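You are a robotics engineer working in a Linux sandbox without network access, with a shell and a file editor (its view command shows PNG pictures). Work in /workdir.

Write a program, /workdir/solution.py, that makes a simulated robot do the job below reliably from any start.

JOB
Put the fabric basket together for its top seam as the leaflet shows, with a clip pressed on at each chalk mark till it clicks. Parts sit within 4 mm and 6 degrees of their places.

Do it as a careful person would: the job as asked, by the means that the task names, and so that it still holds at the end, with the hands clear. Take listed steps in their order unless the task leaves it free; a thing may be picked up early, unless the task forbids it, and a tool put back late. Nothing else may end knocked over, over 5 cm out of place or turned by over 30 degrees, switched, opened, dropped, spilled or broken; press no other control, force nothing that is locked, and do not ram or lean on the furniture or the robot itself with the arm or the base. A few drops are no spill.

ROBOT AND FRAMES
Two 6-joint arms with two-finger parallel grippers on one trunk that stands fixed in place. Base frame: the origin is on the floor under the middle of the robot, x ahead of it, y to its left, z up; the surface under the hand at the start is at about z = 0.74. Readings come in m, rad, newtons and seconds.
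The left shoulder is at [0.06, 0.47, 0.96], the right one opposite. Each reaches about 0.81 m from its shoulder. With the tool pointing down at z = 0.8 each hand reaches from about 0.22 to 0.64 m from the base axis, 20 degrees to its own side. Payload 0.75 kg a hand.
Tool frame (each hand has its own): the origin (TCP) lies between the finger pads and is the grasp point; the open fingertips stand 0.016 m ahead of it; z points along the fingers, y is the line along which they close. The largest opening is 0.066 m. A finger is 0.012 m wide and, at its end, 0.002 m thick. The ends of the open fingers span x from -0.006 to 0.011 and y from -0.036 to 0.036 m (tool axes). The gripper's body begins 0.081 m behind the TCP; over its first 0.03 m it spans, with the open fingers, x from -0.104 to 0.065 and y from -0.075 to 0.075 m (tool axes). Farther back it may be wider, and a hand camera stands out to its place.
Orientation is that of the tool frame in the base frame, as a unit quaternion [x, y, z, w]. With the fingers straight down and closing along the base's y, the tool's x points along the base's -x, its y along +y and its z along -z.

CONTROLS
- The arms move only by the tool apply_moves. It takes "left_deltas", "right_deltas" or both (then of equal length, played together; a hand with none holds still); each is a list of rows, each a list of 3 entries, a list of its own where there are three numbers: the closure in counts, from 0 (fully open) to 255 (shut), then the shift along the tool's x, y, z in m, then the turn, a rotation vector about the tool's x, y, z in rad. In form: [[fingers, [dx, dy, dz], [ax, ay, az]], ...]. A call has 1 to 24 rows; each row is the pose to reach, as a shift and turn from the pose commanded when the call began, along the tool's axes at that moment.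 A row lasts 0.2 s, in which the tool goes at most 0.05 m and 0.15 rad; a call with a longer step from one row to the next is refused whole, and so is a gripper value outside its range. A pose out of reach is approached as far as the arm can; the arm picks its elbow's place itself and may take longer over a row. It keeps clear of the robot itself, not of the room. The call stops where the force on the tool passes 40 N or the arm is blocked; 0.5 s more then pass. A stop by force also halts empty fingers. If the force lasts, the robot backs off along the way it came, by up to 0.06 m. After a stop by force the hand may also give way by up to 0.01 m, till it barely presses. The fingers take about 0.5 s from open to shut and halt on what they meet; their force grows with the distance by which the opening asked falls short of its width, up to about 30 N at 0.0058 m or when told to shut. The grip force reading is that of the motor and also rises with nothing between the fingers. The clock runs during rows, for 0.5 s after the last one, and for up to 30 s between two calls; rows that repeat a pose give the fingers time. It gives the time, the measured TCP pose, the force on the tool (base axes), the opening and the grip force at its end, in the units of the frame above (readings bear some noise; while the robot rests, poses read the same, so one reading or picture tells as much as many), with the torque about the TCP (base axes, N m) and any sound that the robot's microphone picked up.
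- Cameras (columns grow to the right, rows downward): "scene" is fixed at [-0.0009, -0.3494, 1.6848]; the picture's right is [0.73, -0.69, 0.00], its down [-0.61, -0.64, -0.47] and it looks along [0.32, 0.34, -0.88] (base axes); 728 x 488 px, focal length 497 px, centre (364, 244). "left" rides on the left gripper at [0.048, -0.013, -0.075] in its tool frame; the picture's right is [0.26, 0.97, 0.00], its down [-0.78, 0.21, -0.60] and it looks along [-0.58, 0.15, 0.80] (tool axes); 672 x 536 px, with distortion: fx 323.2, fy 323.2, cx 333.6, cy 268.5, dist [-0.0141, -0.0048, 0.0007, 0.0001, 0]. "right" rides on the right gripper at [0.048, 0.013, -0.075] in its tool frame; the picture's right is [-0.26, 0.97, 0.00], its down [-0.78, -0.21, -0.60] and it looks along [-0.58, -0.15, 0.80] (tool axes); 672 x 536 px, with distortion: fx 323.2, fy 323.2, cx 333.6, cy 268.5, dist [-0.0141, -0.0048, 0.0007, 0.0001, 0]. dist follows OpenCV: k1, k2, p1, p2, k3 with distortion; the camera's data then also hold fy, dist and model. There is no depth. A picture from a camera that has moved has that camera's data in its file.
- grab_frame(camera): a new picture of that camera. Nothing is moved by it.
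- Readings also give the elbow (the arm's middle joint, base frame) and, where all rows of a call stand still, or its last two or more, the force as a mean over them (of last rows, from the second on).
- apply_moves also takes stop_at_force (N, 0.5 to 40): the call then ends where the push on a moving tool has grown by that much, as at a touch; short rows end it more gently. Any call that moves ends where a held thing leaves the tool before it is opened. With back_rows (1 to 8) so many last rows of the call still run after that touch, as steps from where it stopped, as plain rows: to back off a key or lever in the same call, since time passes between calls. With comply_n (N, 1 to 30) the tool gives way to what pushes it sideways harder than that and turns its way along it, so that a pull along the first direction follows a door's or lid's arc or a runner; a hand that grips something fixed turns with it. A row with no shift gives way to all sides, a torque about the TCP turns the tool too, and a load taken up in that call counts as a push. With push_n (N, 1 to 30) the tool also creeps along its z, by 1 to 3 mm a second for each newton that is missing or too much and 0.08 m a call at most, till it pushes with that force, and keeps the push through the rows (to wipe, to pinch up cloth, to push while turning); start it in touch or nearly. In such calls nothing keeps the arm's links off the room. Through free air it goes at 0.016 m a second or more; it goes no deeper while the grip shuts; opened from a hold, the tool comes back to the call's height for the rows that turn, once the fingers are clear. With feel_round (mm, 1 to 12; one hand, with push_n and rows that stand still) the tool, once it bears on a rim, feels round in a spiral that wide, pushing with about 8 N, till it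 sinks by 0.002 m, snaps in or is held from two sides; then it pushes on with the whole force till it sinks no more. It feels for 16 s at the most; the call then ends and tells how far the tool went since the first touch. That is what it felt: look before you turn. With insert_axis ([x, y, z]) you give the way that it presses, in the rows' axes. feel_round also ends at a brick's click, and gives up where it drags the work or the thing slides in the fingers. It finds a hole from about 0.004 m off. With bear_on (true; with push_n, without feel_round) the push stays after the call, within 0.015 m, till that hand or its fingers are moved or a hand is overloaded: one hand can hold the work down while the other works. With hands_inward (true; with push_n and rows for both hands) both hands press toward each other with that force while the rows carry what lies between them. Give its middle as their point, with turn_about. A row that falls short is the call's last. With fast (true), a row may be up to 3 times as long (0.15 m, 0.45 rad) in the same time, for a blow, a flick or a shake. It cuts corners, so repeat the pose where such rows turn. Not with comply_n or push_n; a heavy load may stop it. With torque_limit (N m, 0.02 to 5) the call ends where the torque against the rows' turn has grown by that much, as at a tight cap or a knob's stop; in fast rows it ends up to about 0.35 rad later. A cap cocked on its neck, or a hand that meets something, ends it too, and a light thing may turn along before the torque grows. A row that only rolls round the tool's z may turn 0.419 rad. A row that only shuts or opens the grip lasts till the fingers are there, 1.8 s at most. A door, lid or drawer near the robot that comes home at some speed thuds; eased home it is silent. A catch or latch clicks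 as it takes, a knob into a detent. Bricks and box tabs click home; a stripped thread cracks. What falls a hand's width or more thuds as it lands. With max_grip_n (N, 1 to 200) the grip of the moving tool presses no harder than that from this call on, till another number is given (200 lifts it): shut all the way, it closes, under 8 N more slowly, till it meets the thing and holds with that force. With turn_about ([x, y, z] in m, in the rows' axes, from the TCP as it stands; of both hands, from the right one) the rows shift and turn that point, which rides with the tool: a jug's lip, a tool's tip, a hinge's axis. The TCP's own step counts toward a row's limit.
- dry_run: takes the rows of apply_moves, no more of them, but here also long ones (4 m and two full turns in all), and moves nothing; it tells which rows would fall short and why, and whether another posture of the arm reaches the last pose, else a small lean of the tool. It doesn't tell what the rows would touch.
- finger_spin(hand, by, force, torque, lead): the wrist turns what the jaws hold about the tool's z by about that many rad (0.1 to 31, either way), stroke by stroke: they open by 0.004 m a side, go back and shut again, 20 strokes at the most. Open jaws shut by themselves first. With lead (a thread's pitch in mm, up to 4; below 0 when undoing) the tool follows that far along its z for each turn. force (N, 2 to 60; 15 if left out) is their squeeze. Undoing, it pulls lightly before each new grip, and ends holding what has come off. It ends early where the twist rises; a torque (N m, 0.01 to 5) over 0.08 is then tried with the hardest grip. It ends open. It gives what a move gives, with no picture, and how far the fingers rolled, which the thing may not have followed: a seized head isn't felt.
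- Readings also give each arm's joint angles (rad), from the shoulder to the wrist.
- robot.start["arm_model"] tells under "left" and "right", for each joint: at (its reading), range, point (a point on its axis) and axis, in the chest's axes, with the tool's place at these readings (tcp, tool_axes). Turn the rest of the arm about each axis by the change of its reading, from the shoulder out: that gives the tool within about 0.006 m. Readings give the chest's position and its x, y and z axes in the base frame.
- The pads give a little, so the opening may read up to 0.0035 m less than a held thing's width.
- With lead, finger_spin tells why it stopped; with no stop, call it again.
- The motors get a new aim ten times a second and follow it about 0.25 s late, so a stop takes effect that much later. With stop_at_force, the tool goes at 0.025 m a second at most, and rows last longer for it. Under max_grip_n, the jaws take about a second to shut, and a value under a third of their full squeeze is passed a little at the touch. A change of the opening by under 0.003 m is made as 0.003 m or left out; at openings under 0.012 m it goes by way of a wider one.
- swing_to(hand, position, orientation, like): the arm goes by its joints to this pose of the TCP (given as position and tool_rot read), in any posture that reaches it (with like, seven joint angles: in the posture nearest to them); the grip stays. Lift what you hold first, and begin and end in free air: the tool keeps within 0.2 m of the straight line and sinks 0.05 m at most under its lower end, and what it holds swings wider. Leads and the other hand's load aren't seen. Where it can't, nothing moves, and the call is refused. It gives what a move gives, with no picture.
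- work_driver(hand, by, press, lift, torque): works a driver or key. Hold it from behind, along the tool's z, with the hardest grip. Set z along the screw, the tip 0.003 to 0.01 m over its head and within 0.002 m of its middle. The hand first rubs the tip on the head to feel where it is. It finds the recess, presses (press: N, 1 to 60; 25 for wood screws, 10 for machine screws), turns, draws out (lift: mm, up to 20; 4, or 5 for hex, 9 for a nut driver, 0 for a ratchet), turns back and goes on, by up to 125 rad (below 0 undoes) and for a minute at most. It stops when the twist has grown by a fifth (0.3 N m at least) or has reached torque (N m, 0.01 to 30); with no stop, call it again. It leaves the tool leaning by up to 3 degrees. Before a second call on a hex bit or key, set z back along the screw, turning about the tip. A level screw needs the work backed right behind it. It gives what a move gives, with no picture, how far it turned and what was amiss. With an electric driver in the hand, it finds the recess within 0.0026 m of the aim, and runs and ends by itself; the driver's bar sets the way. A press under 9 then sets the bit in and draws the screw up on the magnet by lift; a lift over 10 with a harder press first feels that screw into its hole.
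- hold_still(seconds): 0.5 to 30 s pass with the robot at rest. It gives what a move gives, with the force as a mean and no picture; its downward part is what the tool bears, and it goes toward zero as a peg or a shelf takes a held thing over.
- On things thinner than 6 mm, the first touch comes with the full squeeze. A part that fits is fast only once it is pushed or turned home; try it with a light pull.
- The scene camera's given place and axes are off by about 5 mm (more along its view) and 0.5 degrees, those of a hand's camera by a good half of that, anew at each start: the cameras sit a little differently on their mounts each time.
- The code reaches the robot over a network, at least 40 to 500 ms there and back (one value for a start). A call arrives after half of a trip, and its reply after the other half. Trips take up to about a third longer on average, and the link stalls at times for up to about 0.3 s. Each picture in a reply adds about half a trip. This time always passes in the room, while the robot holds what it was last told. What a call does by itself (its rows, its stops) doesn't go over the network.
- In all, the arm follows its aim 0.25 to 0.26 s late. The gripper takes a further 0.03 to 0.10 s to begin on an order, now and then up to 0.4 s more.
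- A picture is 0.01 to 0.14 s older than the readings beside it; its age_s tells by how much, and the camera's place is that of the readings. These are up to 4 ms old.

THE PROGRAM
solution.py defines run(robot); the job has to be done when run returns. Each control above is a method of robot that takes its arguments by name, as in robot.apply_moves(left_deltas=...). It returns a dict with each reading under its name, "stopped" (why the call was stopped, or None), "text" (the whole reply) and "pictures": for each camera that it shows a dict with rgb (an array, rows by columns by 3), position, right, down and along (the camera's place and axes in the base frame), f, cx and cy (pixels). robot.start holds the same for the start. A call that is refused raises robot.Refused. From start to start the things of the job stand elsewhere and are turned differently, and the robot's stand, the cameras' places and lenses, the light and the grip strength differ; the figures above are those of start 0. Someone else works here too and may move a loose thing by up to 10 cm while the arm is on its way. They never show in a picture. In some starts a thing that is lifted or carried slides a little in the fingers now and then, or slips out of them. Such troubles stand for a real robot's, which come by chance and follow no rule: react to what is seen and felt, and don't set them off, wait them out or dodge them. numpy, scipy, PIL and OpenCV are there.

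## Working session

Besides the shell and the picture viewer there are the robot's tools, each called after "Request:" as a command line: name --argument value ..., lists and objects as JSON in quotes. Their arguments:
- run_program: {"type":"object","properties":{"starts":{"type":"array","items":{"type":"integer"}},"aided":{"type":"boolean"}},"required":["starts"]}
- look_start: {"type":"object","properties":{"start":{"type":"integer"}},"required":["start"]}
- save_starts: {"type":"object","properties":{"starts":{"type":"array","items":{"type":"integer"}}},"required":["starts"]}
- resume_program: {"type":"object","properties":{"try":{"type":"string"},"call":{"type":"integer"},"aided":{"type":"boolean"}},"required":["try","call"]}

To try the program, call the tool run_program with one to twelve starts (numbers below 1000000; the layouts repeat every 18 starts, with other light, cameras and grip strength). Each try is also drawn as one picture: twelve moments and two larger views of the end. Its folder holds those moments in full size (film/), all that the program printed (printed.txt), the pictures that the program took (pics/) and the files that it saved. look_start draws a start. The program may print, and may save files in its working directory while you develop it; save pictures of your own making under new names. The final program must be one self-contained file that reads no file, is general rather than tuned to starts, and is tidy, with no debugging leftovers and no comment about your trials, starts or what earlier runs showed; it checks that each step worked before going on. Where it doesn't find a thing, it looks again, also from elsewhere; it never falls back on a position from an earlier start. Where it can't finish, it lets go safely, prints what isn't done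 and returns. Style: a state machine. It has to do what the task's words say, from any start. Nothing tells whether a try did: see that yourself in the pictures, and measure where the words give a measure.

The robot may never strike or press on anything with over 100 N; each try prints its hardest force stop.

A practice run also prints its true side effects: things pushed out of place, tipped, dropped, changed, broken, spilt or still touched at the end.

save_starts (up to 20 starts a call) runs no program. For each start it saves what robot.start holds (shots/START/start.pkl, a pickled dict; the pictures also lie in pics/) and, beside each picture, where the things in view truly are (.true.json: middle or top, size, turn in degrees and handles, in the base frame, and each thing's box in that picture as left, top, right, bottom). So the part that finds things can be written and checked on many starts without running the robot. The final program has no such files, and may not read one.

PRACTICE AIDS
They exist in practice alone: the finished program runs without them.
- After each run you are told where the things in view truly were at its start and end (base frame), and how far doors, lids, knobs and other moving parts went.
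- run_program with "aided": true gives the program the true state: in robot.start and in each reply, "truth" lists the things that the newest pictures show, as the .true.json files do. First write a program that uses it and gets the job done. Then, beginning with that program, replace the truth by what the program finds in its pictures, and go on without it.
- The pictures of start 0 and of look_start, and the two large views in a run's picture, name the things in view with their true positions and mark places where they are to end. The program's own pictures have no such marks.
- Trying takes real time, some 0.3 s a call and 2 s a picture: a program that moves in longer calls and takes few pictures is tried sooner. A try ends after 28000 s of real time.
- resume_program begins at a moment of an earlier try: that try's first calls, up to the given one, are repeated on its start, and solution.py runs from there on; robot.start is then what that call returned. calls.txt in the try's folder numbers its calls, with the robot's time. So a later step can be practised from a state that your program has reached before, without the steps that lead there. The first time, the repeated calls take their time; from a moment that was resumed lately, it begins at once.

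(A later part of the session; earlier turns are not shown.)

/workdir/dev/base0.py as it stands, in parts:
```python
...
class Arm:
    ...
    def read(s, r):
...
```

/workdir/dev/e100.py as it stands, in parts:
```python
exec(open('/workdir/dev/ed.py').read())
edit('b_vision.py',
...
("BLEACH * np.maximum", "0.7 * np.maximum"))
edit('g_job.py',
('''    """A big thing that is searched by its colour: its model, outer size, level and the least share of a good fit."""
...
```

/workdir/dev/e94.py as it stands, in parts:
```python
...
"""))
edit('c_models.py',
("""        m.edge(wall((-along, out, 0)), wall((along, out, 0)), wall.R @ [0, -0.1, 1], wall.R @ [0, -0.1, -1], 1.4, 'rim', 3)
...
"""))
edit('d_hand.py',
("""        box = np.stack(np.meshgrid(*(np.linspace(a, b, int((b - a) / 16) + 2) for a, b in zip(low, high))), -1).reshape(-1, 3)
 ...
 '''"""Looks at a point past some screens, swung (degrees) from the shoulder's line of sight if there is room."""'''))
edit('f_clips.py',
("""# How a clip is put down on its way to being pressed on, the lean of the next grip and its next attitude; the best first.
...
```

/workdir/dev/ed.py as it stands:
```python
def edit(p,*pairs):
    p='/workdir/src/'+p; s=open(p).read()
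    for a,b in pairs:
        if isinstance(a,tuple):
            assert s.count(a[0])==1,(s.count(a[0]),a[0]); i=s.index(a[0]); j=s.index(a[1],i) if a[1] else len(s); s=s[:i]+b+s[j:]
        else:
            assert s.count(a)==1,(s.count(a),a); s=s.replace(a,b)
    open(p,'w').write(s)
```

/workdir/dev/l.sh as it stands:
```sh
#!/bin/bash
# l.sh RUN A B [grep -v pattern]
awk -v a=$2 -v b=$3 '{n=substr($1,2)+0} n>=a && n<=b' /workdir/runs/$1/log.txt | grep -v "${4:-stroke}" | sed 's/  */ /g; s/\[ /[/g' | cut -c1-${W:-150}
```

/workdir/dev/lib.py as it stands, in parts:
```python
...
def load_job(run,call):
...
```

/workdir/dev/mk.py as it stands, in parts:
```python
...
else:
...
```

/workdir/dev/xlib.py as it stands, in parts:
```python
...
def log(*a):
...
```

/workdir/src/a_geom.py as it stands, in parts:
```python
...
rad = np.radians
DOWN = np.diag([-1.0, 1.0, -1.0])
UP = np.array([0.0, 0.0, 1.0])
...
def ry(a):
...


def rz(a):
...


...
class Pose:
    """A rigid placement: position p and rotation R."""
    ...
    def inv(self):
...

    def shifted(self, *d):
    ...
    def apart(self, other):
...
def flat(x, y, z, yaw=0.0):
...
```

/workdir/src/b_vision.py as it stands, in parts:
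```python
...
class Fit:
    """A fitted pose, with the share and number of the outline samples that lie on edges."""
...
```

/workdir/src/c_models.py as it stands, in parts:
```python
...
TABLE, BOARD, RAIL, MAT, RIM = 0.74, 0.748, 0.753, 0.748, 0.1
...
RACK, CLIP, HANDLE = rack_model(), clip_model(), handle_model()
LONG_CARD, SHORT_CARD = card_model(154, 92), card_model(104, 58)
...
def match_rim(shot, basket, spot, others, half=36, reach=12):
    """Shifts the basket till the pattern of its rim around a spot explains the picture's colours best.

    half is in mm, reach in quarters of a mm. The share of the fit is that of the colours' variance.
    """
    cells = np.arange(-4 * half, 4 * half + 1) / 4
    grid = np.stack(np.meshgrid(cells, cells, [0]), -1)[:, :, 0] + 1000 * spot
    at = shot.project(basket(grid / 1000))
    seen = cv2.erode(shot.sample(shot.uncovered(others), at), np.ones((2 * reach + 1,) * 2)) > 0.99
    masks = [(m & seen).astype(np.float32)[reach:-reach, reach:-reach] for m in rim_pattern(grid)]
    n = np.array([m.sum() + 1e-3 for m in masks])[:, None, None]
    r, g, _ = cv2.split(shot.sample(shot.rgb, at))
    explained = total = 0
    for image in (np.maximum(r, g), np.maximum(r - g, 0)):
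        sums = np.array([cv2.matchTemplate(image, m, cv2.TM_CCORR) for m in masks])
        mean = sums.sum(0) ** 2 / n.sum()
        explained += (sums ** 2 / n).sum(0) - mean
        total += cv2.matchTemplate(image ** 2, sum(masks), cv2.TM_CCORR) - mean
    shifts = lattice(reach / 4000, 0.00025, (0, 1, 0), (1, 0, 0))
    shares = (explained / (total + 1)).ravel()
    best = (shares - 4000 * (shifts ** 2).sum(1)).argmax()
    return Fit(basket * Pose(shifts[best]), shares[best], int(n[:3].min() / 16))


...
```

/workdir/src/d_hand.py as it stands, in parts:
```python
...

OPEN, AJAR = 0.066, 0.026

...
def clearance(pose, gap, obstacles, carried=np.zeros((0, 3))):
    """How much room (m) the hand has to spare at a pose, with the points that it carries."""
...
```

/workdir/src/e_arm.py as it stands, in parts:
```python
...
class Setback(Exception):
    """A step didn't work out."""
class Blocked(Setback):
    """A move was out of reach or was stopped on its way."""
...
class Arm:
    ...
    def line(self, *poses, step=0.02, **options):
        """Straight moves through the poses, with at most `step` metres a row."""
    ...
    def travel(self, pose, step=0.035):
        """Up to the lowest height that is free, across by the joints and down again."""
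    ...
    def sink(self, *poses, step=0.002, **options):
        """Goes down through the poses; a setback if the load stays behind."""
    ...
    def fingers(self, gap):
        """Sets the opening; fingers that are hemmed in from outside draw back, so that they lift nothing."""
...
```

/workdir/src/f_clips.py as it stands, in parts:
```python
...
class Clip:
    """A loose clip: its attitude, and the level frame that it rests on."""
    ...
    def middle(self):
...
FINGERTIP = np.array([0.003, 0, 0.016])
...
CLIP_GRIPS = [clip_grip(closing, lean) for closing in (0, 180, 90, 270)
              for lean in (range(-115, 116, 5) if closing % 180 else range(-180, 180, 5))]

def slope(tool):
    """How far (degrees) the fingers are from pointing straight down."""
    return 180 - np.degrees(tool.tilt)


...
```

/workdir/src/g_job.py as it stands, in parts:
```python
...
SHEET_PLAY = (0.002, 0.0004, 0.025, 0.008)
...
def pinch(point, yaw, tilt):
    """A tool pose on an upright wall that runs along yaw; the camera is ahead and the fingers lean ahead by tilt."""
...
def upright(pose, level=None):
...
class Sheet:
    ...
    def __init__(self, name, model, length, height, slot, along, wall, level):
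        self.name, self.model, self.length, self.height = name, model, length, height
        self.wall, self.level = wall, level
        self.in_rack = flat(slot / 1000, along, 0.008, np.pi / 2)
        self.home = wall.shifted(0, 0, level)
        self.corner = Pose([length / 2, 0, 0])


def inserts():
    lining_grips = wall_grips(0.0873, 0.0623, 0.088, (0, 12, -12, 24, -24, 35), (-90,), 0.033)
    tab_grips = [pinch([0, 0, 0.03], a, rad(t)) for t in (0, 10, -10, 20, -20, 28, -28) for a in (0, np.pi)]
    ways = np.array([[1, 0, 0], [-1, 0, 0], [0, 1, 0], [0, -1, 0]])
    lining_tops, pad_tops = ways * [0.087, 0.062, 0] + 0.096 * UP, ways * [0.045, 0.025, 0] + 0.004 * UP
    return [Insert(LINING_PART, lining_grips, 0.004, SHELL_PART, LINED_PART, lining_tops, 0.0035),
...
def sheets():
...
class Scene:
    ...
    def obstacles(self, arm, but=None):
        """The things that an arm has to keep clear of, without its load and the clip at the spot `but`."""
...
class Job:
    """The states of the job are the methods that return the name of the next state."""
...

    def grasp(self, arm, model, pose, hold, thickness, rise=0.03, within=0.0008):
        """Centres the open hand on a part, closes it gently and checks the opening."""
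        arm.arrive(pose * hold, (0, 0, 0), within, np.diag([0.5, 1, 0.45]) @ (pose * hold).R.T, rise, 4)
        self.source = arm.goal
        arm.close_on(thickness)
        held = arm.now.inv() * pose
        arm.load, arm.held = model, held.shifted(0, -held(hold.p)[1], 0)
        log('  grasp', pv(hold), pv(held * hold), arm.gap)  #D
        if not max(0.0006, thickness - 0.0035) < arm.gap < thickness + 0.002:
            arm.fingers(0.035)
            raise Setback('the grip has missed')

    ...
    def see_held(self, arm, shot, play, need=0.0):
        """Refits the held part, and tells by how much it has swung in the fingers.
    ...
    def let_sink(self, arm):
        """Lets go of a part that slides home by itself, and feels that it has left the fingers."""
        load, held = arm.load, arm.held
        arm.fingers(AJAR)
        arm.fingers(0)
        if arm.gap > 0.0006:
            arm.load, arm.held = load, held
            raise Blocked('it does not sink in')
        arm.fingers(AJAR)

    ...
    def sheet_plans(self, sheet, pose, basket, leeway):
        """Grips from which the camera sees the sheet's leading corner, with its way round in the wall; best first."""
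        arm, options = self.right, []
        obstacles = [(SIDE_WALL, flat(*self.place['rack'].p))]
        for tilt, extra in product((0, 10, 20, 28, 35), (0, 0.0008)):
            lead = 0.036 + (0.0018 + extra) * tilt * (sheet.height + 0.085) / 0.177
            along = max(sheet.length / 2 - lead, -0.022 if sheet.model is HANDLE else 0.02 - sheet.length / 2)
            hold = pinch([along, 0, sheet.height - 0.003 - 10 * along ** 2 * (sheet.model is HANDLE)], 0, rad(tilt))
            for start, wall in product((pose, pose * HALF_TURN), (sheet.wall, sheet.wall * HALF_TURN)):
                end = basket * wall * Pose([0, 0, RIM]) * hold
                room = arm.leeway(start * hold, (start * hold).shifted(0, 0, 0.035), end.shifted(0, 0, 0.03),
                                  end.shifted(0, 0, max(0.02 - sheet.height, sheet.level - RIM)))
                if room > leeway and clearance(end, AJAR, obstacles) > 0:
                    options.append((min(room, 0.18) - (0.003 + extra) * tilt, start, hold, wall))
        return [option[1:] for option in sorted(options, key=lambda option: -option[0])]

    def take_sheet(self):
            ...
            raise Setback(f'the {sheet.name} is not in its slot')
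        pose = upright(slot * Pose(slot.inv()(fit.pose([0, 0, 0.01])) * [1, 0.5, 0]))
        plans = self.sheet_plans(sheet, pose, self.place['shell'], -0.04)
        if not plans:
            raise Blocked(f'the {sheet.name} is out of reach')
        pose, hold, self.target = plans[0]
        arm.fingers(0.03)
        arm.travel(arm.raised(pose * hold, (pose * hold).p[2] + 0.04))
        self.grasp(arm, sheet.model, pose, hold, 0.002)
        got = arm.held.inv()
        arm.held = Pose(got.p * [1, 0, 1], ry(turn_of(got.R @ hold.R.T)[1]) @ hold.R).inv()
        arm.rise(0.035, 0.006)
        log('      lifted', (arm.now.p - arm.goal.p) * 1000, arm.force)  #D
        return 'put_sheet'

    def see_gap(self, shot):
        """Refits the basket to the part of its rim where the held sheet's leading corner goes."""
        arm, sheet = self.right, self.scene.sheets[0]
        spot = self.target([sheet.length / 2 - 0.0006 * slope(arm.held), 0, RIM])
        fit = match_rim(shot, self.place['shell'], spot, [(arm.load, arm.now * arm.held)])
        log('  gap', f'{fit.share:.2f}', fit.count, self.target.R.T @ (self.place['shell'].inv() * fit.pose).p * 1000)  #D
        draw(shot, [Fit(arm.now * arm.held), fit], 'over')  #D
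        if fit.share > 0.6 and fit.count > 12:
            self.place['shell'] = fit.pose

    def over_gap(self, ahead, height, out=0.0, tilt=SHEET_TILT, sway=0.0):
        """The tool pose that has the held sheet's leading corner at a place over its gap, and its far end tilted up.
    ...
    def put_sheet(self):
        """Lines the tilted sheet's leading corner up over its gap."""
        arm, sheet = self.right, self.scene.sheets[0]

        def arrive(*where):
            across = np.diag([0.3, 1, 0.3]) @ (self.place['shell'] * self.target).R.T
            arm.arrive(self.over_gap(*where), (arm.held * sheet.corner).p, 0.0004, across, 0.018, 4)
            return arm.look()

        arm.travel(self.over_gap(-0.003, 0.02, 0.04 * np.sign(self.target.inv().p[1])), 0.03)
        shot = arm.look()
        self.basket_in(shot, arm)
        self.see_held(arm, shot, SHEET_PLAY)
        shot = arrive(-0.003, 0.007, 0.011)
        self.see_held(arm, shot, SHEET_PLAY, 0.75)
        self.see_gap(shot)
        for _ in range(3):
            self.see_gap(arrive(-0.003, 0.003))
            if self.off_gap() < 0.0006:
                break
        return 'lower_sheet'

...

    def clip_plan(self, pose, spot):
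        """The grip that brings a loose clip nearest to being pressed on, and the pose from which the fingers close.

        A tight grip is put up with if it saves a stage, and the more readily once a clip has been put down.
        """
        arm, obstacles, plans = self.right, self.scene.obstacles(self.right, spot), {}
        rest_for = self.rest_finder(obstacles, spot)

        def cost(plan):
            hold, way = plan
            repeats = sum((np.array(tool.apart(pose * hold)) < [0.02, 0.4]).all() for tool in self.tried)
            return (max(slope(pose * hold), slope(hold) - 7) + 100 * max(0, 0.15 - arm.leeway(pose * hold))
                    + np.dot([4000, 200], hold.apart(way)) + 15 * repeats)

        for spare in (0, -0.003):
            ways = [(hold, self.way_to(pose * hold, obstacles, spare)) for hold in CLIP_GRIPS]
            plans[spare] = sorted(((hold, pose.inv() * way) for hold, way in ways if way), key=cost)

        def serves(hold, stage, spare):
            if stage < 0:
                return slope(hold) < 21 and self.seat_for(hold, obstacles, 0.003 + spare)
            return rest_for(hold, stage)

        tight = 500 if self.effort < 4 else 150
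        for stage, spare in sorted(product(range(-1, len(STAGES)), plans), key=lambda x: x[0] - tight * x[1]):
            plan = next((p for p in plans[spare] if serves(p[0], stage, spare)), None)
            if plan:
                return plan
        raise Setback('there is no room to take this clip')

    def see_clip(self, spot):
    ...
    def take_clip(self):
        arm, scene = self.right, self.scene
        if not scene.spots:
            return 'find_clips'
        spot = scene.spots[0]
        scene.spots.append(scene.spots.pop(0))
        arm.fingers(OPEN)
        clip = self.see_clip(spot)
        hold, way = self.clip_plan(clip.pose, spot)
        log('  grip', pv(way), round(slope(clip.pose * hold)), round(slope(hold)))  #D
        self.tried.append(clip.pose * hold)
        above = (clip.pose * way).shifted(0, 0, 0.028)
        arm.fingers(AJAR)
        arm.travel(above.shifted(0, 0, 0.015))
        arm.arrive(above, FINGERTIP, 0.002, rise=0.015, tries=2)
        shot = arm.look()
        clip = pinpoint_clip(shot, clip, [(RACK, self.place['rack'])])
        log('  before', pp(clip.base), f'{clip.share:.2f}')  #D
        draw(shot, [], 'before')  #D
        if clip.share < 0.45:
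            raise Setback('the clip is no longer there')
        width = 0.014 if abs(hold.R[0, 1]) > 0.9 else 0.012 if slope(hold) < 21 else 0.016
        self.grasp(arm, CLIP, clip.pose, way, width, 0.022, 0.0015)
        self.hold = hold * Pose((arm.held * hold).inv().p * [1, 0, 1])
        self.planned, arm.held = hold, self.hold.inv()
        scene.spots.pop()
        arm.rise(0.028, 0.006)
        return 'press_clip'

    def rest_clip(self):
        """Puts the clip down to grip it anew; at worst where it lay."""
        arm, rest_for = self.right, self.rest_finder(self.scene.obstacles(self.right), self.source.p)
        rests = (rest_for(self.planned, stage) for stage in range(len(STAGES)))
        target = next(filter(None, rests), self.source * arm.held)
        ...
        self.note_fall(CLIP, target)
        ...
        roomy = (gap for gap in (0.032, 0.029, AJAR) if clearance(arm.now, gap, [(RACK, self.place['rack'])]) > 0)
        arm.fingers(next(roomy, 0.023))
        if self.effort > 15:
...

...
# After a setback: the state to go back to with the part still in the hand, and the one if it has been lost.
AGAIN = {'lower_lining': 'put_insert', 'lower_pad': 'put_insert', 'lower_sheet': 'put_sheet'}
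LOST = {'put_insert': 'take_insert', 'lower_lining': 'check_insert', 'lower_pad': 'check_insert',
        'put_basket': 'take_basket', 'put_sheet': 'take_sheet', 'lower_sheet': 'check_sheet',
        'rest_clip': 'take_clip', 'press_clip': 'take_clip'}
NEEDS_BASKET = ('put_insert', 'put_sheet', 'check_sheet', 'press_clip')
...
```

```bash
cd /workdir && cat > dev/e101.py <<'EOF'
exec(open('/workdir/dev/ed.py').read())
edit('c_models.py',
('''    shares = (explained / (total + 1)).ravel()
    best = (shares - 4000 * (shifts ** 2).sum(1)).argmax()
    return Fit(basket * Pose(shifts[best]), shares[best], int(n[:3].min() / 16))
''','''    shares, area = (explained / (total + 1)).ravel(), n[:3].min() / 16
    best = (shares - 4000 * max(1, 80 / area) * (shifts ** 2).sum(1)).argmax()
    return Fit(basket * Pose(shifts[best]), shares[best], int(area))
'''))
edit('d_hand.py', ("OPEN, AJAR = 0.066, 0.026", "OPEN, WIDE, AJAR = 0.066, 0.046, 0.026"))
edit('f_clips.py',
('''def slope(tool):''','''def askew_grips(clip, obstacles):
    """Pinches from any side, for which the fingers open wide; they serve to lay a clip down elsewhere."""
    tools = [Pose(clip.middle, rz(rad(yaw)) @ ry(rad(lean)) @ DOWN) * Pose(0.002 * UP - FINGERTIP)
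             for yaw in range(0, 360, 15) for lean in (0, 30, -30, 42, -42, 54, -54)]
    return [clip.pose.inv() * tool for tool in tools if clearance(tool, WIDE, obstacles) > -0.001]


def slope(tool):'''))
edit('g_job.py',
('''        self.corner = Pose([length / 2, 0, 0])
''','''        self.corner = Pose([length / 2, 0, 0])

    def grip(self, tilt, extra=0.0):
        """A grip from which the camera sees the leading corner; with extra, it lies farther back for more reach."""
        lead = 0.036 + (0.0018 + extra) * tilt * (self.height + 0.085) / 0.177
        along = max(self.length / 2 - lead, -0.022 if self.model is HANDLE else 0.02 - self.length / 2)
        return pinch([along, 0, self.height - 0.003 - 10 * along ** 2 * (self.model is HANDLE)], 0, rad(tilt))
'''),
('''    def grasp(self, arm, model, pose, hold, thickness, rise=0.03, within=0.0008):
        """Centres the open hand on a part, closes it gently and checks the opening."""
        arm.arrive(pose * hold, (0, 0, 0), within, np.diag([0.5, 1, 0.45]) @ (pose * hold).R.T, rise, 4)
''','''    def grasp(self, arm, model, pose, hold, thickness, rise=0.03, within=0.0008, over=0.002):
        """Centres the open hand on a part by strokes that rise so high, closes it gently and checks the opening."""
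        if rise:
            arm.arrive(pose * hold, (0, 0, 0), within, np.diag([0.5, 1, 0.45]) @ (pose * hold).R.T, rise, 4)
'''),
('''< arm.gap < thickness + 0.002:
            arm.fingers(0.035)
''','''< arm.gap < thickness + over:
            arm.fingers(0.033 + over)
'''),
('''        """Grips from which the camera sees the sheet's leading corner, with its way round in the wall; best first."""
''','''        """The grips that are in reach, each with the sheet's way round in the rack and in the wall; best first."""
'''),
('''            lead = 0.036 + (0.0018 + extra) * tilt * (sheet.height + 0.085) / 0.177
            along = max(sheet.length / 2 - lead, -0.022 if sheet.model is HANDLE else 0.02 - sheet.length / 2)
            hold = pinch([along, 0, sheet.height - 0.003 - 10 * along ** 2 * (sheet.model is HANDLE)], 0, rad(tilt))
''','''            hold = sheet.grip(tilt, extra)
'''),
('''        self.grasp(arm, sheet.model, pose, hold, 0.002)
        got = arm.held.inv()
''','''        return self.lift_sheet(pose, hold, 0.03)

    def lift_sheet(self, pose, hold, rise):
        """Grips the sheet, which the pads turn into their plane, and lifts it."""
        arm = self.right
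        self.grasp(arm, self.scene.sheets[0].model, pose, hold, 0.002, rise)
        got = arm.held.inv()
'''),
('''        return 'put_sheet'

    def see_gap(self, shot):''','''        return 'put_sheet'

    def regrip_sheet(self):
        """A long stiffener that is held aslant is stood on the pad, and the parted fingers slide to a plain grip."""
        arm, hold = self.right, self.scene.sheets[0].grip(0)
        stand = self.place['shell'] * self.target.shifted(0.012 * UP - 0.6 * self.target.p)
        arm.sink(stand.shifted(0, 0, RIM) * arm.held.inv(), stand * arm.held.inv(), step=0.005)
        pose = upright(arm.now * arm.held, stand.p[2] - 0.001)
        arm.fingers(0.012)
        arm.line(pose * hold, step=0.006)
        return self.lift_sheet(pose, hold, 0)

    def see_gap(self, shot):'''),
('''        shot = arrive(-0.003, 0.007, 0.011)
        self.see_held(arm, shot, SHEET_PLAY, 0.75)
''','''        if sheet.model is LONG_CARD and slope(arm.held) > 25:
            return 'regrip_sheet'
        shot = arrive(-0.003, 0.007, 0.011)
        self.see_held(arm, shot, SHEET_PLAY, 0.92)
'''),
('''    def clip_plan(self, pose, spot):
        """The grip that brings a loose clip nearest to being pressed on, and the pose from which the fingers close.
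''','''    def clip_plan(self, pose, spot, grips):
        """The grip that brings a loose clip nearest to being pressed on, and the pose from which the fingers close.
'''),
('''+ np.dot([4000, 200], hold.apart(way)) + 15 * repeats)''',
 '''+ np.dot([4000, 200], hold.apart(way)) + 15 * repeats - 300 * np.abs(hold.R[:2, 1]).max())'''),
("for hold in CLIP_GRIPS]\n            plans", "for hold in grips]\n            plans"),
('''                return plan
        raise Setback('there is no room to take this clip')
''','''                return plan
        return None
'''),
('''        hold, way = self.clip_plan(clip.pose, spot)
''','''        plan, opening = self.clip_plan(clip.pose, spot, CLIP_GRIPS), AJAR
        if not plan and self.setbacks:
            plan, opening = self.clip_plan(clip.pose, spot, askew_grips(clip, scene.obstacles(arm, spot))), WIDE
        if not plan:
            raise Setback('there is no room to take this clip')
        hold, way = plan
'''),
('''        arm.fingers(AJAR)
        arm.travel(above.shifted''','''        arm.fingers(opening)
        arm.travel(above.shifted'''),
("way, width, 0.022, 0.0015)", "way, width, 0.022, 0.0015, 0.002 + opening - AJAR)"),
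("arm.fingers(next(roomy, 0.023))", "arm.fingers(max(next(roomy, 0.023), arm.gap + 0.007))"),
("'lower_pad': 'put_insert', 'lower_sheet': 'put_sheet'}", "'lower_pad': 'put_insert',\n         'regrip_sheet': 'put_sheet', 'lower_sheet': 'put_sheet'}"),
("""'put_sheet': 'take_sheet', 'lower_sheet': 'check_sheet',
        'rest_clip'""", """'put_sheet': 'take_sheet', 'regrip_sheet': 'take_sheet',
        'lower_sheet': 'check_sheet', 'rest_clip'"""))
EOF
python3 dev/e101.py && cat > dev/t_far.py <<'EOF'
exec(open('/workdir/dev/lib.py').read())
job=load_job('062_start7059',560); job.tried=[]; arm=job.right
for att in ('on its side','on a leg','upright'):
  for x,y in ((0.478,0.036),(0.54,0.04),(0.45,0.1),(0.54,0.08),(0.33,0.11),(0.22,0.05)):
    out=''; t=time.time()
    for yaw in range(0,360 if att!='upright' else 90,45):
        clip=Clip(att,flat(x,y,TABLE,rad(yaw+14))); spot=clip.middle.copy(); job.scene.spots[:]=[spot]
        p=job.clip_plan(clip.pose,spot,CLIP_GRIPS)
        if p: out+='  ok'; continue
        p=job.clip_plan(clip.pose,spot,askew_grips(clip,job.scene.obstacles(arm,spot)))
        out+=f' {np.degrees(np.arccos(np.abs(p[0].R[:2,1]).max())):3.0f}' if p else '  --'
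    print(att,x,y,out,f'{time.time()-t:.0f}s',flush=True)
EOF
timeout 500 python3 dev/t_far.py
```

```text
on its side 0.478 0.036   ok  ok  29  46  ok  ok  29  46 4s
on its side 0.54 0.04   31  ok  59  76  31  ok  59  76 17s
on its side 0.45 0.1   31  ok  29  76  16  ok  29  74 33s
on its side 0.54 0.08   --  --  --  --  --  --  --  -- 2s
on its side 0.33 0.11   ok  ok  ok  46  ok  ok  ok  44 5s
on its side 0.22 0.05   ok  ok  ok  ok  ok  ok  ok  ok 3s
on a leg 0.478 0.036   81  46  31  14  81  46  ok  ok 21s
on a leg 0.54 0.04   44  61  16  14  59  76  31  ok 35s
on a leg 0.45 0.1   29  61  61  14  59  61  16  ok 13s
on a leg 0.54 0.08   --  --  --  --  --  --  --  -- 2s
on a leg 0.33 0.11   ok  44  81  14  14  46  ok  ok 19s
on a leg 0.22 0.05   ok  ok  ok  ok  ok  ok  ok  ok 16s
upright 0.478 0.036   ok  ok 0s
upright 0.54 0.04   16  ok 0s
upright 0.45 0.1   16  ok 0s
upright 0.54 0.08   --  -- 0s
upright 0.33 0.11   ok  ok 0s
upright 0.22 0.05   ok  ok 1s
```

```bash
cd /workdir && cat > x/stop2.py <<'EOF'

_ns = Job.next_step
def _stop(self):
    s = _ns(self)
    return None if len(self.scene.sheets) <= 4 else s
Job.next_step = _stop
EOF
python3 dev/mk.py resume 062_start7116 189 x/stop2.py
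```

```text
/workdir/runs/062_start7116/c0189_take_sheet.ck
2321 lines
```

Request:
resume_program --try "062_start7116" --call 189

```text
start 7116: the program ran to its end; ended at 533 s after 41 calls; force stops 0; side effects: none; picture: runs/063_start7116/film.png
truly, at the start (base frame, m): basket shell middle [0.507, 0.08, 0.79], turned -90.0 degrees; striped lining middle [0.582, 0.353, 0.796], turned -88.0 degrees; base pad middle [0.415, 0.32, 0.765], turned -88.0 degrees; long stiffener middle [0.623, -0.148, 0.794], turned -90.0 degrees; short stiffener middle [0.622, -0.3, 0.777], turned -90.0 degrees; basket handle middle [0.519, -0.138, 0.8], turned -90.0 degrees; long stiffener middle [0.573, -0.148, 0.794], turned -90.0 degrees; short stiffener middle [0.572, -0.3, 0.777], turned -90.0 degrees; basket handle middle [0.519, -0.282, 0.8], turned -90.0 degrees; binding clip middle [0.51, -0.043, 0.756], turned -77.0 degrees; binding clip middle [0.48, -0.132, 0.764], turned -97.0 degrees; binding clip middle [0.459, -0.24, 0.769], turned -90.0 degrees; binding clip middle [0.436, -0.31, 0.764], turned 20.0 degrees; binding clip middle [0.43, -0.019, 0.748], turned 3.0 degrees; binding clip middle [0.343, -0.172, 0.749], turned -60.0 degrees; binding clip middle [0.366, -0.219, 0.764], turned 135.0 degrees
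truly, at the end (base frame, m): basket shell middle [0.434, -0.47, 0.79], turned 178.0 degrees; striped lining middle [0.434, -0.47, 0.792], turned 178.0 degrees; base pad middle [0.433, -0.469, 0.765], turned -2.0 degrees; long stiffener middle [0.433, -0.534, 0.79], turned -2.0 degrees; short stiffener middle [0.622, -0.3, 0.777], turned -90.0 degrees; basket handle middle [0.519, -0.138, 0.8], turned -90.0 degrees; long stiffener middle [0.437, -0.405, 0.79], turned -2.0 degrees; short stiffener middle [0.572, -0.3, 0.777], turned -90.0 degrees; basket handle middle [0.519, -0.282, 0.8], turned -90.0 degrees; binding clip middle [0.51, -0.043, 0.756], turned -77.0 degrees; binding clip middle [0.48, -0.132, 0.764], turned -97.0 degrees; binding clip middle [0.459, -0.24, 0.769], turned -90.0 degrees; binding clip middle [0.436, -0.31, 0.764], turned 20.0 degrees; binding clip middle [0.428, -0.018, 0.749], turned 5.0 degrees; binding clip middle [0.343, -0.172, 0.749], turned -60.0 degrees; binding clip middle [0.327, -0.228, 0.756], turned 44.0 degrees
```

```bash
cd /workdir && W=130 dev/l.sh 063_start7116 189 240 "TRUE"; python3 dev/mont.py -c 3 -s 0.4 runs/063_start7116/d*_held.jpg runs/063_start7116/d*_over.jpg
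```

```text
[189] STATE take_sheet t=442
[191] rack 0.84 100 [-0.63 0.8 -0.78] rot [0.03 -0.17 0.07]
[191] sheet 0.87 104 [-0.23 0.2 -0.18] rot [0.51 -0.08 -0.15]
[195] stroke [0.52 0.27 -0.24] [6.87 -2.42 3.44]
[196] grasp [-50. 0. 89.] rot [-171.67 0. -54.13] [2.1 0.31 -2.71] rot [0.01 0.24 -0.26] 0.0012
[197] lifted [-0.21 -0.88 -12.17] [2.8 0.8 -3.7]
[197] STATE put_sheet t=462
[200] basket 0.90 127 [1.36 1.77 -0.32] rot [-0.01 -0.04 -0.11]
[200] in hand 1.00 65 [-0.92 -0.61 -0.48] rot [-0.33 0.31 -0.06]
[200] STATE regrip_sheet t=470
[202] sink [0.29 1.2 2.35] [-3.91 -5.75 3.55] [6.7 -0.2 9.1]
[206] grasp [41. 0. 89.] rot [180. -0. 0.] [-0.62 -1.08 1.32] rot [0.23 0.15 0.17] 0.0012
[207] lifted [0.11 0.33 1.46] [-0.3 -0.8 -5.3]
[207] STATE put_sheet t=490
[209] basket 0.85 146 [-1.31 -0.39 2.13] rot [-0.05 -0.23 -0.05]
[209] in hand 0.97 59 [0.89 -0.35 2.29] rot [-0.41 0.24 0.07]
[210] stroke [-0.02 0.65 -0.08] [1.15 2.71 -3.23]
[211] stroke [0.22 -0.51 -0.2 ] [-0.92 2.95 -1.42]
[212] stroke [0.23 0.17 -0.09] [-1.09 2.72 0.68]
[213] in hand 0.98 60 [-0.06 0.01 0.44] rot [-0.05 -0.02 -0.03]
[213] gap 0.76 131 [-0.25 -0.5 0. ]
[214] stroke [-0.15 0.44 -0.23] [-4.25 -1.39 1.71]
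[215] stroke [-0.07 -0.31 0.22] [2.03 4.52 0.39]
[216] gap 0.75 43 [0.25 0. 0. ]
[216] miss [3.02 -0.31 -2.26]
[216] STATE lower_sheet t=507
[217] sink [-0.18 0.95 -0.07] [3.43 -0.31 -1.32] [0.3 0.2 3.2]
[219] step 0.002 0 [0.71 0.5 0.85] [0.9 -0.2 2.2]
[220] step 0.002 0 [0.18 0.04 0.25] [0.7 0.5 2. ]
[221] step 0.002 0 [0.36 -0.02 0.07] [1. 0.7 3.5]
[222] step 0.002 0 [0.61 0.03 0.17] [0.7 0.6 3.2]
[223] gap 0.77 85 [2. -0.25 0. ]
[223] in hand 1.00 36 [0.09 0.03 -0.06] rot [0.01 -0.07 -0.02]
[223] miss [0.72 -0.07 24.66]
[224] sink [-0.14 -0.49 0.25] [-5.57 -3.41 -3.52] [1.1 -0.7 3. ]
[229] STATE check_sheet t=532
```

View /workdir/v/a.png

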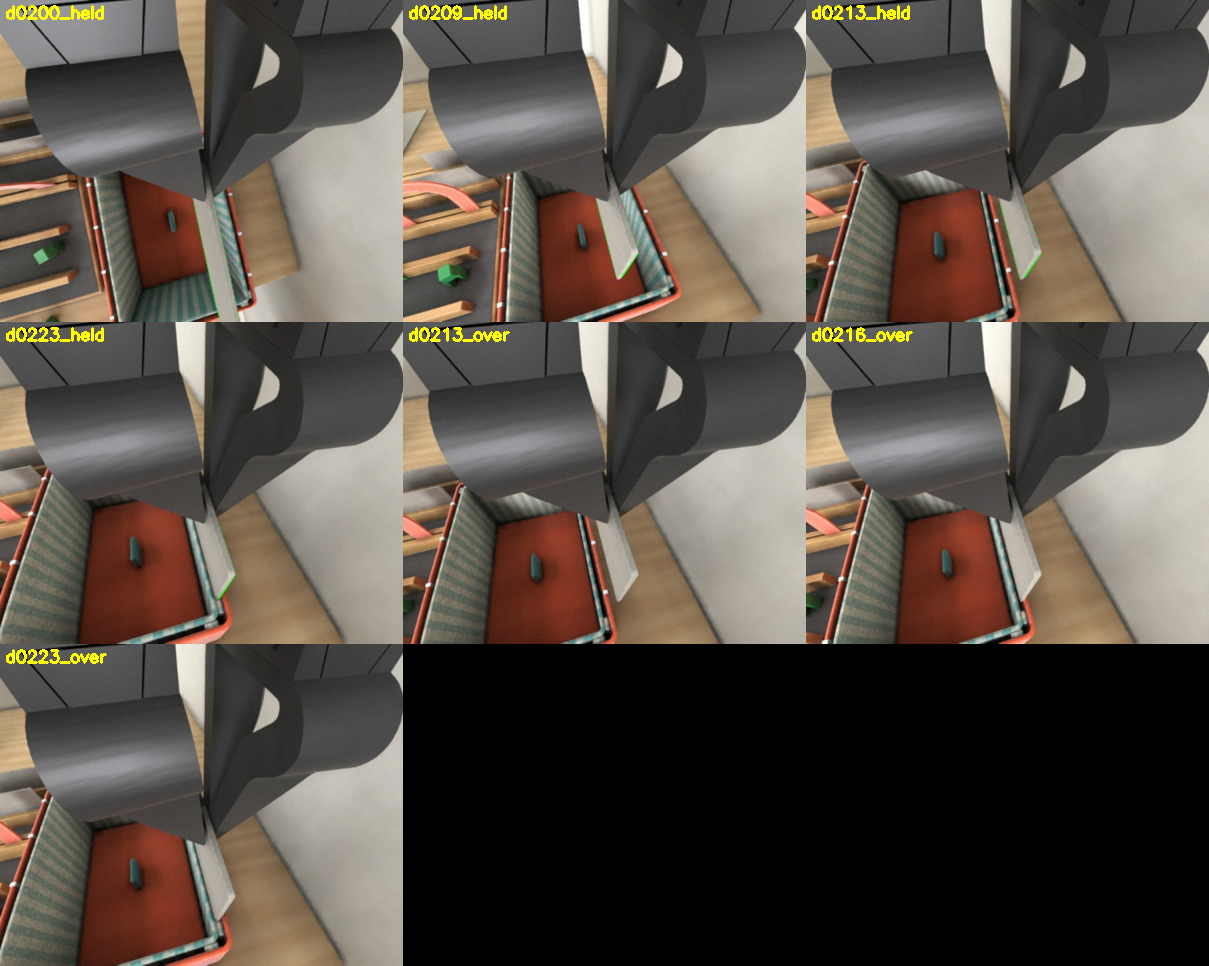

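```bash
cd /workdir && cat > dev/e102.py <<'EOF'
exec(open('/workdir/dev/ed.py').read())
edit('g_job.py',
('''        stand = self.place['shell'] * self.target.shifted(0.012 * UP - 0.6 * self.target.p)
        arm.sink(stand.shifted(0, 0, RIM) * arm.held.inv(), stand * arm.held.inv(), step=0.005)
        pose = upright(arm.now * arm.held, stand.p[2] - 0.001)
''','''        stand = self.place['shell'] * self.target.shifted(0.013 * UP - 0.6 * self.target.p)
        arm.line(stand.shifted(0, 0, RIM) * arm.held.inv())
        with suppress(Blocked):
            arm.line(stand * arm.held.inv(), step=0.005, stop_at_force=14)
        log('      down', ((arm.now * arm.held).p - stand.p) * 1000, arm.force)  #D
        if not arm.holding or (arm.now * arm.held).p[2] > stand.p[2] + 0.008:
            raise Blocked('the stiffener does not stand on the pad')
        pose = upright(arm.now * arm.held, stand.p[2] - 0.001)
'''))
EOF
python3 dev/e102.py; python3 dev/mk.py resume 062_start7059 554
```

```text
/workdir/runs/062_start7059/c0554_take_clip.ck
2320 lines
```

Request:
resume_program --try "062_start7059" --call 554

```text
start 7059: the program ran to its end; ended at 1333 s after 91 calls; force stops 0; side effects: none; picture: runs/064_start7059/film.png
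truly, at the start (base frame, m): basket shell middle [0.44, 0.083, 0.79], turned -84.0 degrees; striped lining middle [0.49, 0.365, 0.796], turned -94.0 degrees; base pad middle [0.301, 0.312, 0.765], turned -103.0 degrees; long stiffener middle [0.523, -0.148, 0.794], turned -90.0 degrees; short stiffener middle [0.522, -0.3, 0.777], turned -90.0 degrees; basket handle middle [0.419, -0.138, 0.8], turned -90.0 degrees; long stiffener middle [0.473, -0.148, 0.794], turned -90.0 degrees; short stiffener middle [0.472, -0.3, 0.777], turned -90.0 degrees; basket handle middle [0.419, -0.282, 0.8], turned -90.0 degrees; binding clip middle [0.433, -0.039, 0.747], turned -86.0 degrees; binding clip middle [0.376, -0.163, 0.764], turned 92.0 degrees; binding clip middle [0.359, -0.24, 0.769], turned -90.0 degrees; binding clip middle [0.393, -0.305, 0.764], turned -20.0 degrees; binding clip middle [0.296, -0.015, 0.747], turned 164.0 degrees; binding clip middle [0.325, -0.196, 0.764], turned 14.0 degrees; binding clip middle [0.279, -0.213, 0.764], turned -127.0 degrees
truly, at the end (base frame, m): basket shell middle [0.455, -0.467, 0.79], turned 179.0 degrees; striped lining middle [0.455, -0.467, 0.792], turned 179.0 degrees; base pad middle [0.456, -0.467, 0.765], turned 179.0 degrees; long stiffener middle [0.454, -0.532, 0.79], turned 179.0 degrees; basket handle middle [0.365, -0.465, 0.854], turned -91.0 degrees; long stiffener middle [0.456, -0.402, 0.79], turned -1.0 degrees; basket handle middle [0.546, -0.467, 0.854], turned -91.0 degrees; binding clip middle [0.519, -0.403, 0.838], turned 179.0 degrees; binding clip middle [0.435, -0.401, 0.838], turned -1.0 degrees; binding clip middle [0.475, -0.532, 0.838], turned -1.0 degrees; binding clip middle [0.391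, -0.531, 0.838], turned 179.0 degrees; binding clip middle [0.477, -0.402, 0.838], turned -1.0 degrees; binding clip middle [0.517, -0.533, 0.838], turned -2.0 degrees; binding clip middle [0.393, -0.401, 0.838], turned -1.0 degrees; binding clip middle [0.433, -0.532, 0.838], turned 180.0 degrees; basket parts board middle [0.416, 0.37, 0.744], turned -94.0 degrees
Setback in take_clip: there is no room to take this clip
```

```bash
cd /workdir && W=140 dev/l.sh 064_start7059 554 650 "TRUE\|stroke\|match\|spots" | head -60
```

```text
[554] STATE take_clip t=1132
[558] clip on its side [478.47 36.91 740. ] yaw 103.5 lean [0. 0.] 0.91 [-0.71 0.03 0. ]
[558] SETBACK in take_clip: there is no room to take this clip
[558] STATE recover t=1141
[560] STATE take_clip t=1145
[565] clip on its side [478.4 36.66 740. ] yaw 103.5 lean [0. 0.] 0.86 [-4.56 -8.26 0. ]
[565] grip [-10.62 4.58 9.57] rot [-80.99 35.63 -140.29] 30 116
[570] pinpoint 0.82 [-0.19 -0.08 -3.52]
[570] before [476.83 36.13 738.57] yaw 103.5 lean [0. -0.] 0.81
[572] grasp [-10.62 4.58 9.57] rot [-80.99 35.63 -140.29] [-3.19 -0.71 0.19] rot [0.06 -0.44 0.56] 0.0157
[573] STATE press_clip t=1172
[573] STATE rest_clip t=1172
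[573] rest [394.73 -22.68 747.34] yaw 165.0 lean [-55.34 14.83] 30
[576] down [0.12 0.87 0.47] [-7.4 -6.8 3.5]
[578] STATE take_clip t=1183
[583] clip on its side [380.44 -19.32 740. ] yaw 136.5 lean [0. 0.] 0.84 [-0.9 -7.3 0. ]
[583] grip [-13.62 0. 18.4 ] rot [155.88 -0. 90. ] 30 60
[588] pinpoint 0.74 [1.24 -1.62 -1.83]
[588] before [378.33 -16.82 739.44] yaw 136.5 lean [-0. -0.] 0.86
[591] grasp [-13.62 0. 18.4 ] rot [155.88 -0. 90. ] [-0.14 -1.93 0.39] rot [0.65 0.08 -0.29] 0.0154
[592] STATE press_clip t=1215
[592] STATE rest_clip t=1215
[592] rest [394.73 -13.36 747.34] yaw -165.0 lean [-55.34 -14.83] 30
[595] down [0.58 -0.35 -0.17] [-3.4 -5.7 4.8]
[597] STATE take_clip t=1227
[602] clip on its side [380.49 -18.38 740. ] yaw -163.5 lean [0. -0.] 0.86 [-0.36 -7.36 0. ]
[602] grip [-8.8 0. 25.3] rot [-0. 130. -0.] 40 50
[606] pinpoint 0.73 [-0.1 -0.08 -2.69]
[606] before [376.96 -19.4 739.19] yaw -163.5 lean [-0. 0.] 0.82
[608] grasp [-8.8 0. 25.3] rot [-0. 130. -0.] [-0.86 0.53 -0.3 ] rot [-0.17 -0.08 -0.03] 0.0154
[609] STATE press_clip t=1252
[609] STATE rest_clip t=1252
[609] rest [377.35 -18.02 740.34] yaw 15.0 lean [0. 0.] 50
[613] down [0.44 -0.47 -0.07] [-1.6 -5.6 4.1]
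[615] STATE take_clip t=1268
[620] clip upright [381.86 -18.01 740. ] yaw 22.5 lean [0. 0.] 0.85 [4.02 -0.49 0. ]
[620] grip [-1.59 0. 41.7 ] rot [-179.83 0. 7.85] 5 5
[625] pinpoint 0.48 [-0.81 -0.53 -1.32]
[625] before [381.36 -16.51 740. ] yaw 22.5 lean [0. 0.] 0.78
[627] grasp [-1.59 0. 41.7 ] rot [-179.83 0. 7.85] [-0.39 -0.06 -0.32] rot [-0.07 0.11 0.31] 0.0109
[628] STATE press_clip t=1296
[631] in hand 0.87 64 [0.03 0.18 -0.01] rot [-0. -0. 0.04] tilt 1 
[631] basket 0.80 89 [1.03 0.87 -0.2 ] rot [-0.08 -0. 0.06]
[631] marks 0.0
[631] miss [2.22 2.93 38.45] rot [0.09 -0.72 0.1 ]
[635] in hand 0.87 62 [-0.03 0.37 -0.01] rot [0.24 0.01 0.02] tilt 0 
[635] basket 0.79 70 [0.09 -0.49 -0.25] rot [-0.17 -0.11 -0.04]
[635] marks 0.3750000000000142
[635] miss [-0.16 -1.43 23.11] rot [0.03 -0.25 -0.15]
[637] in hand 0.88 65 [-0.02 0.39 -0.01] rot [0.14 0.01 0.03] tilt 0 
[637] basket 0.82 68 [-0.35 0.23 -0.33] rot [-0.11 -0.15 -0.08]
[637] marks 0.24999999999997247
[637] miss [-0.16 0.14 22.88] rot [-0.14 -0.17 -0.05]
[638] sink [0.84 -0.28 0.3 ] [-1.75 1.04 -3.54] [0.8 0.6 4. ]
[639] down [0.86 -0.27 2.43] [1.6 0.8 10. ]
[640] ## None snap
[640] press 14 [0.35 -0.38 1.05] [-0.4 0.1 19.2] snap
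[643] STATE finish t=1328
```

```bash
cd /workdir && python3 dev/mk.py final && python3 dev/names.py && awk 'length>120' solution.py; cp solution.py keep/final_065.py; rm -rf keep/src_065; cp -r src keep/src_065; python3 dev/mk.py
```

```text
2187 lines
unused run
unused __mul__
unused __call__
2318 lines
```

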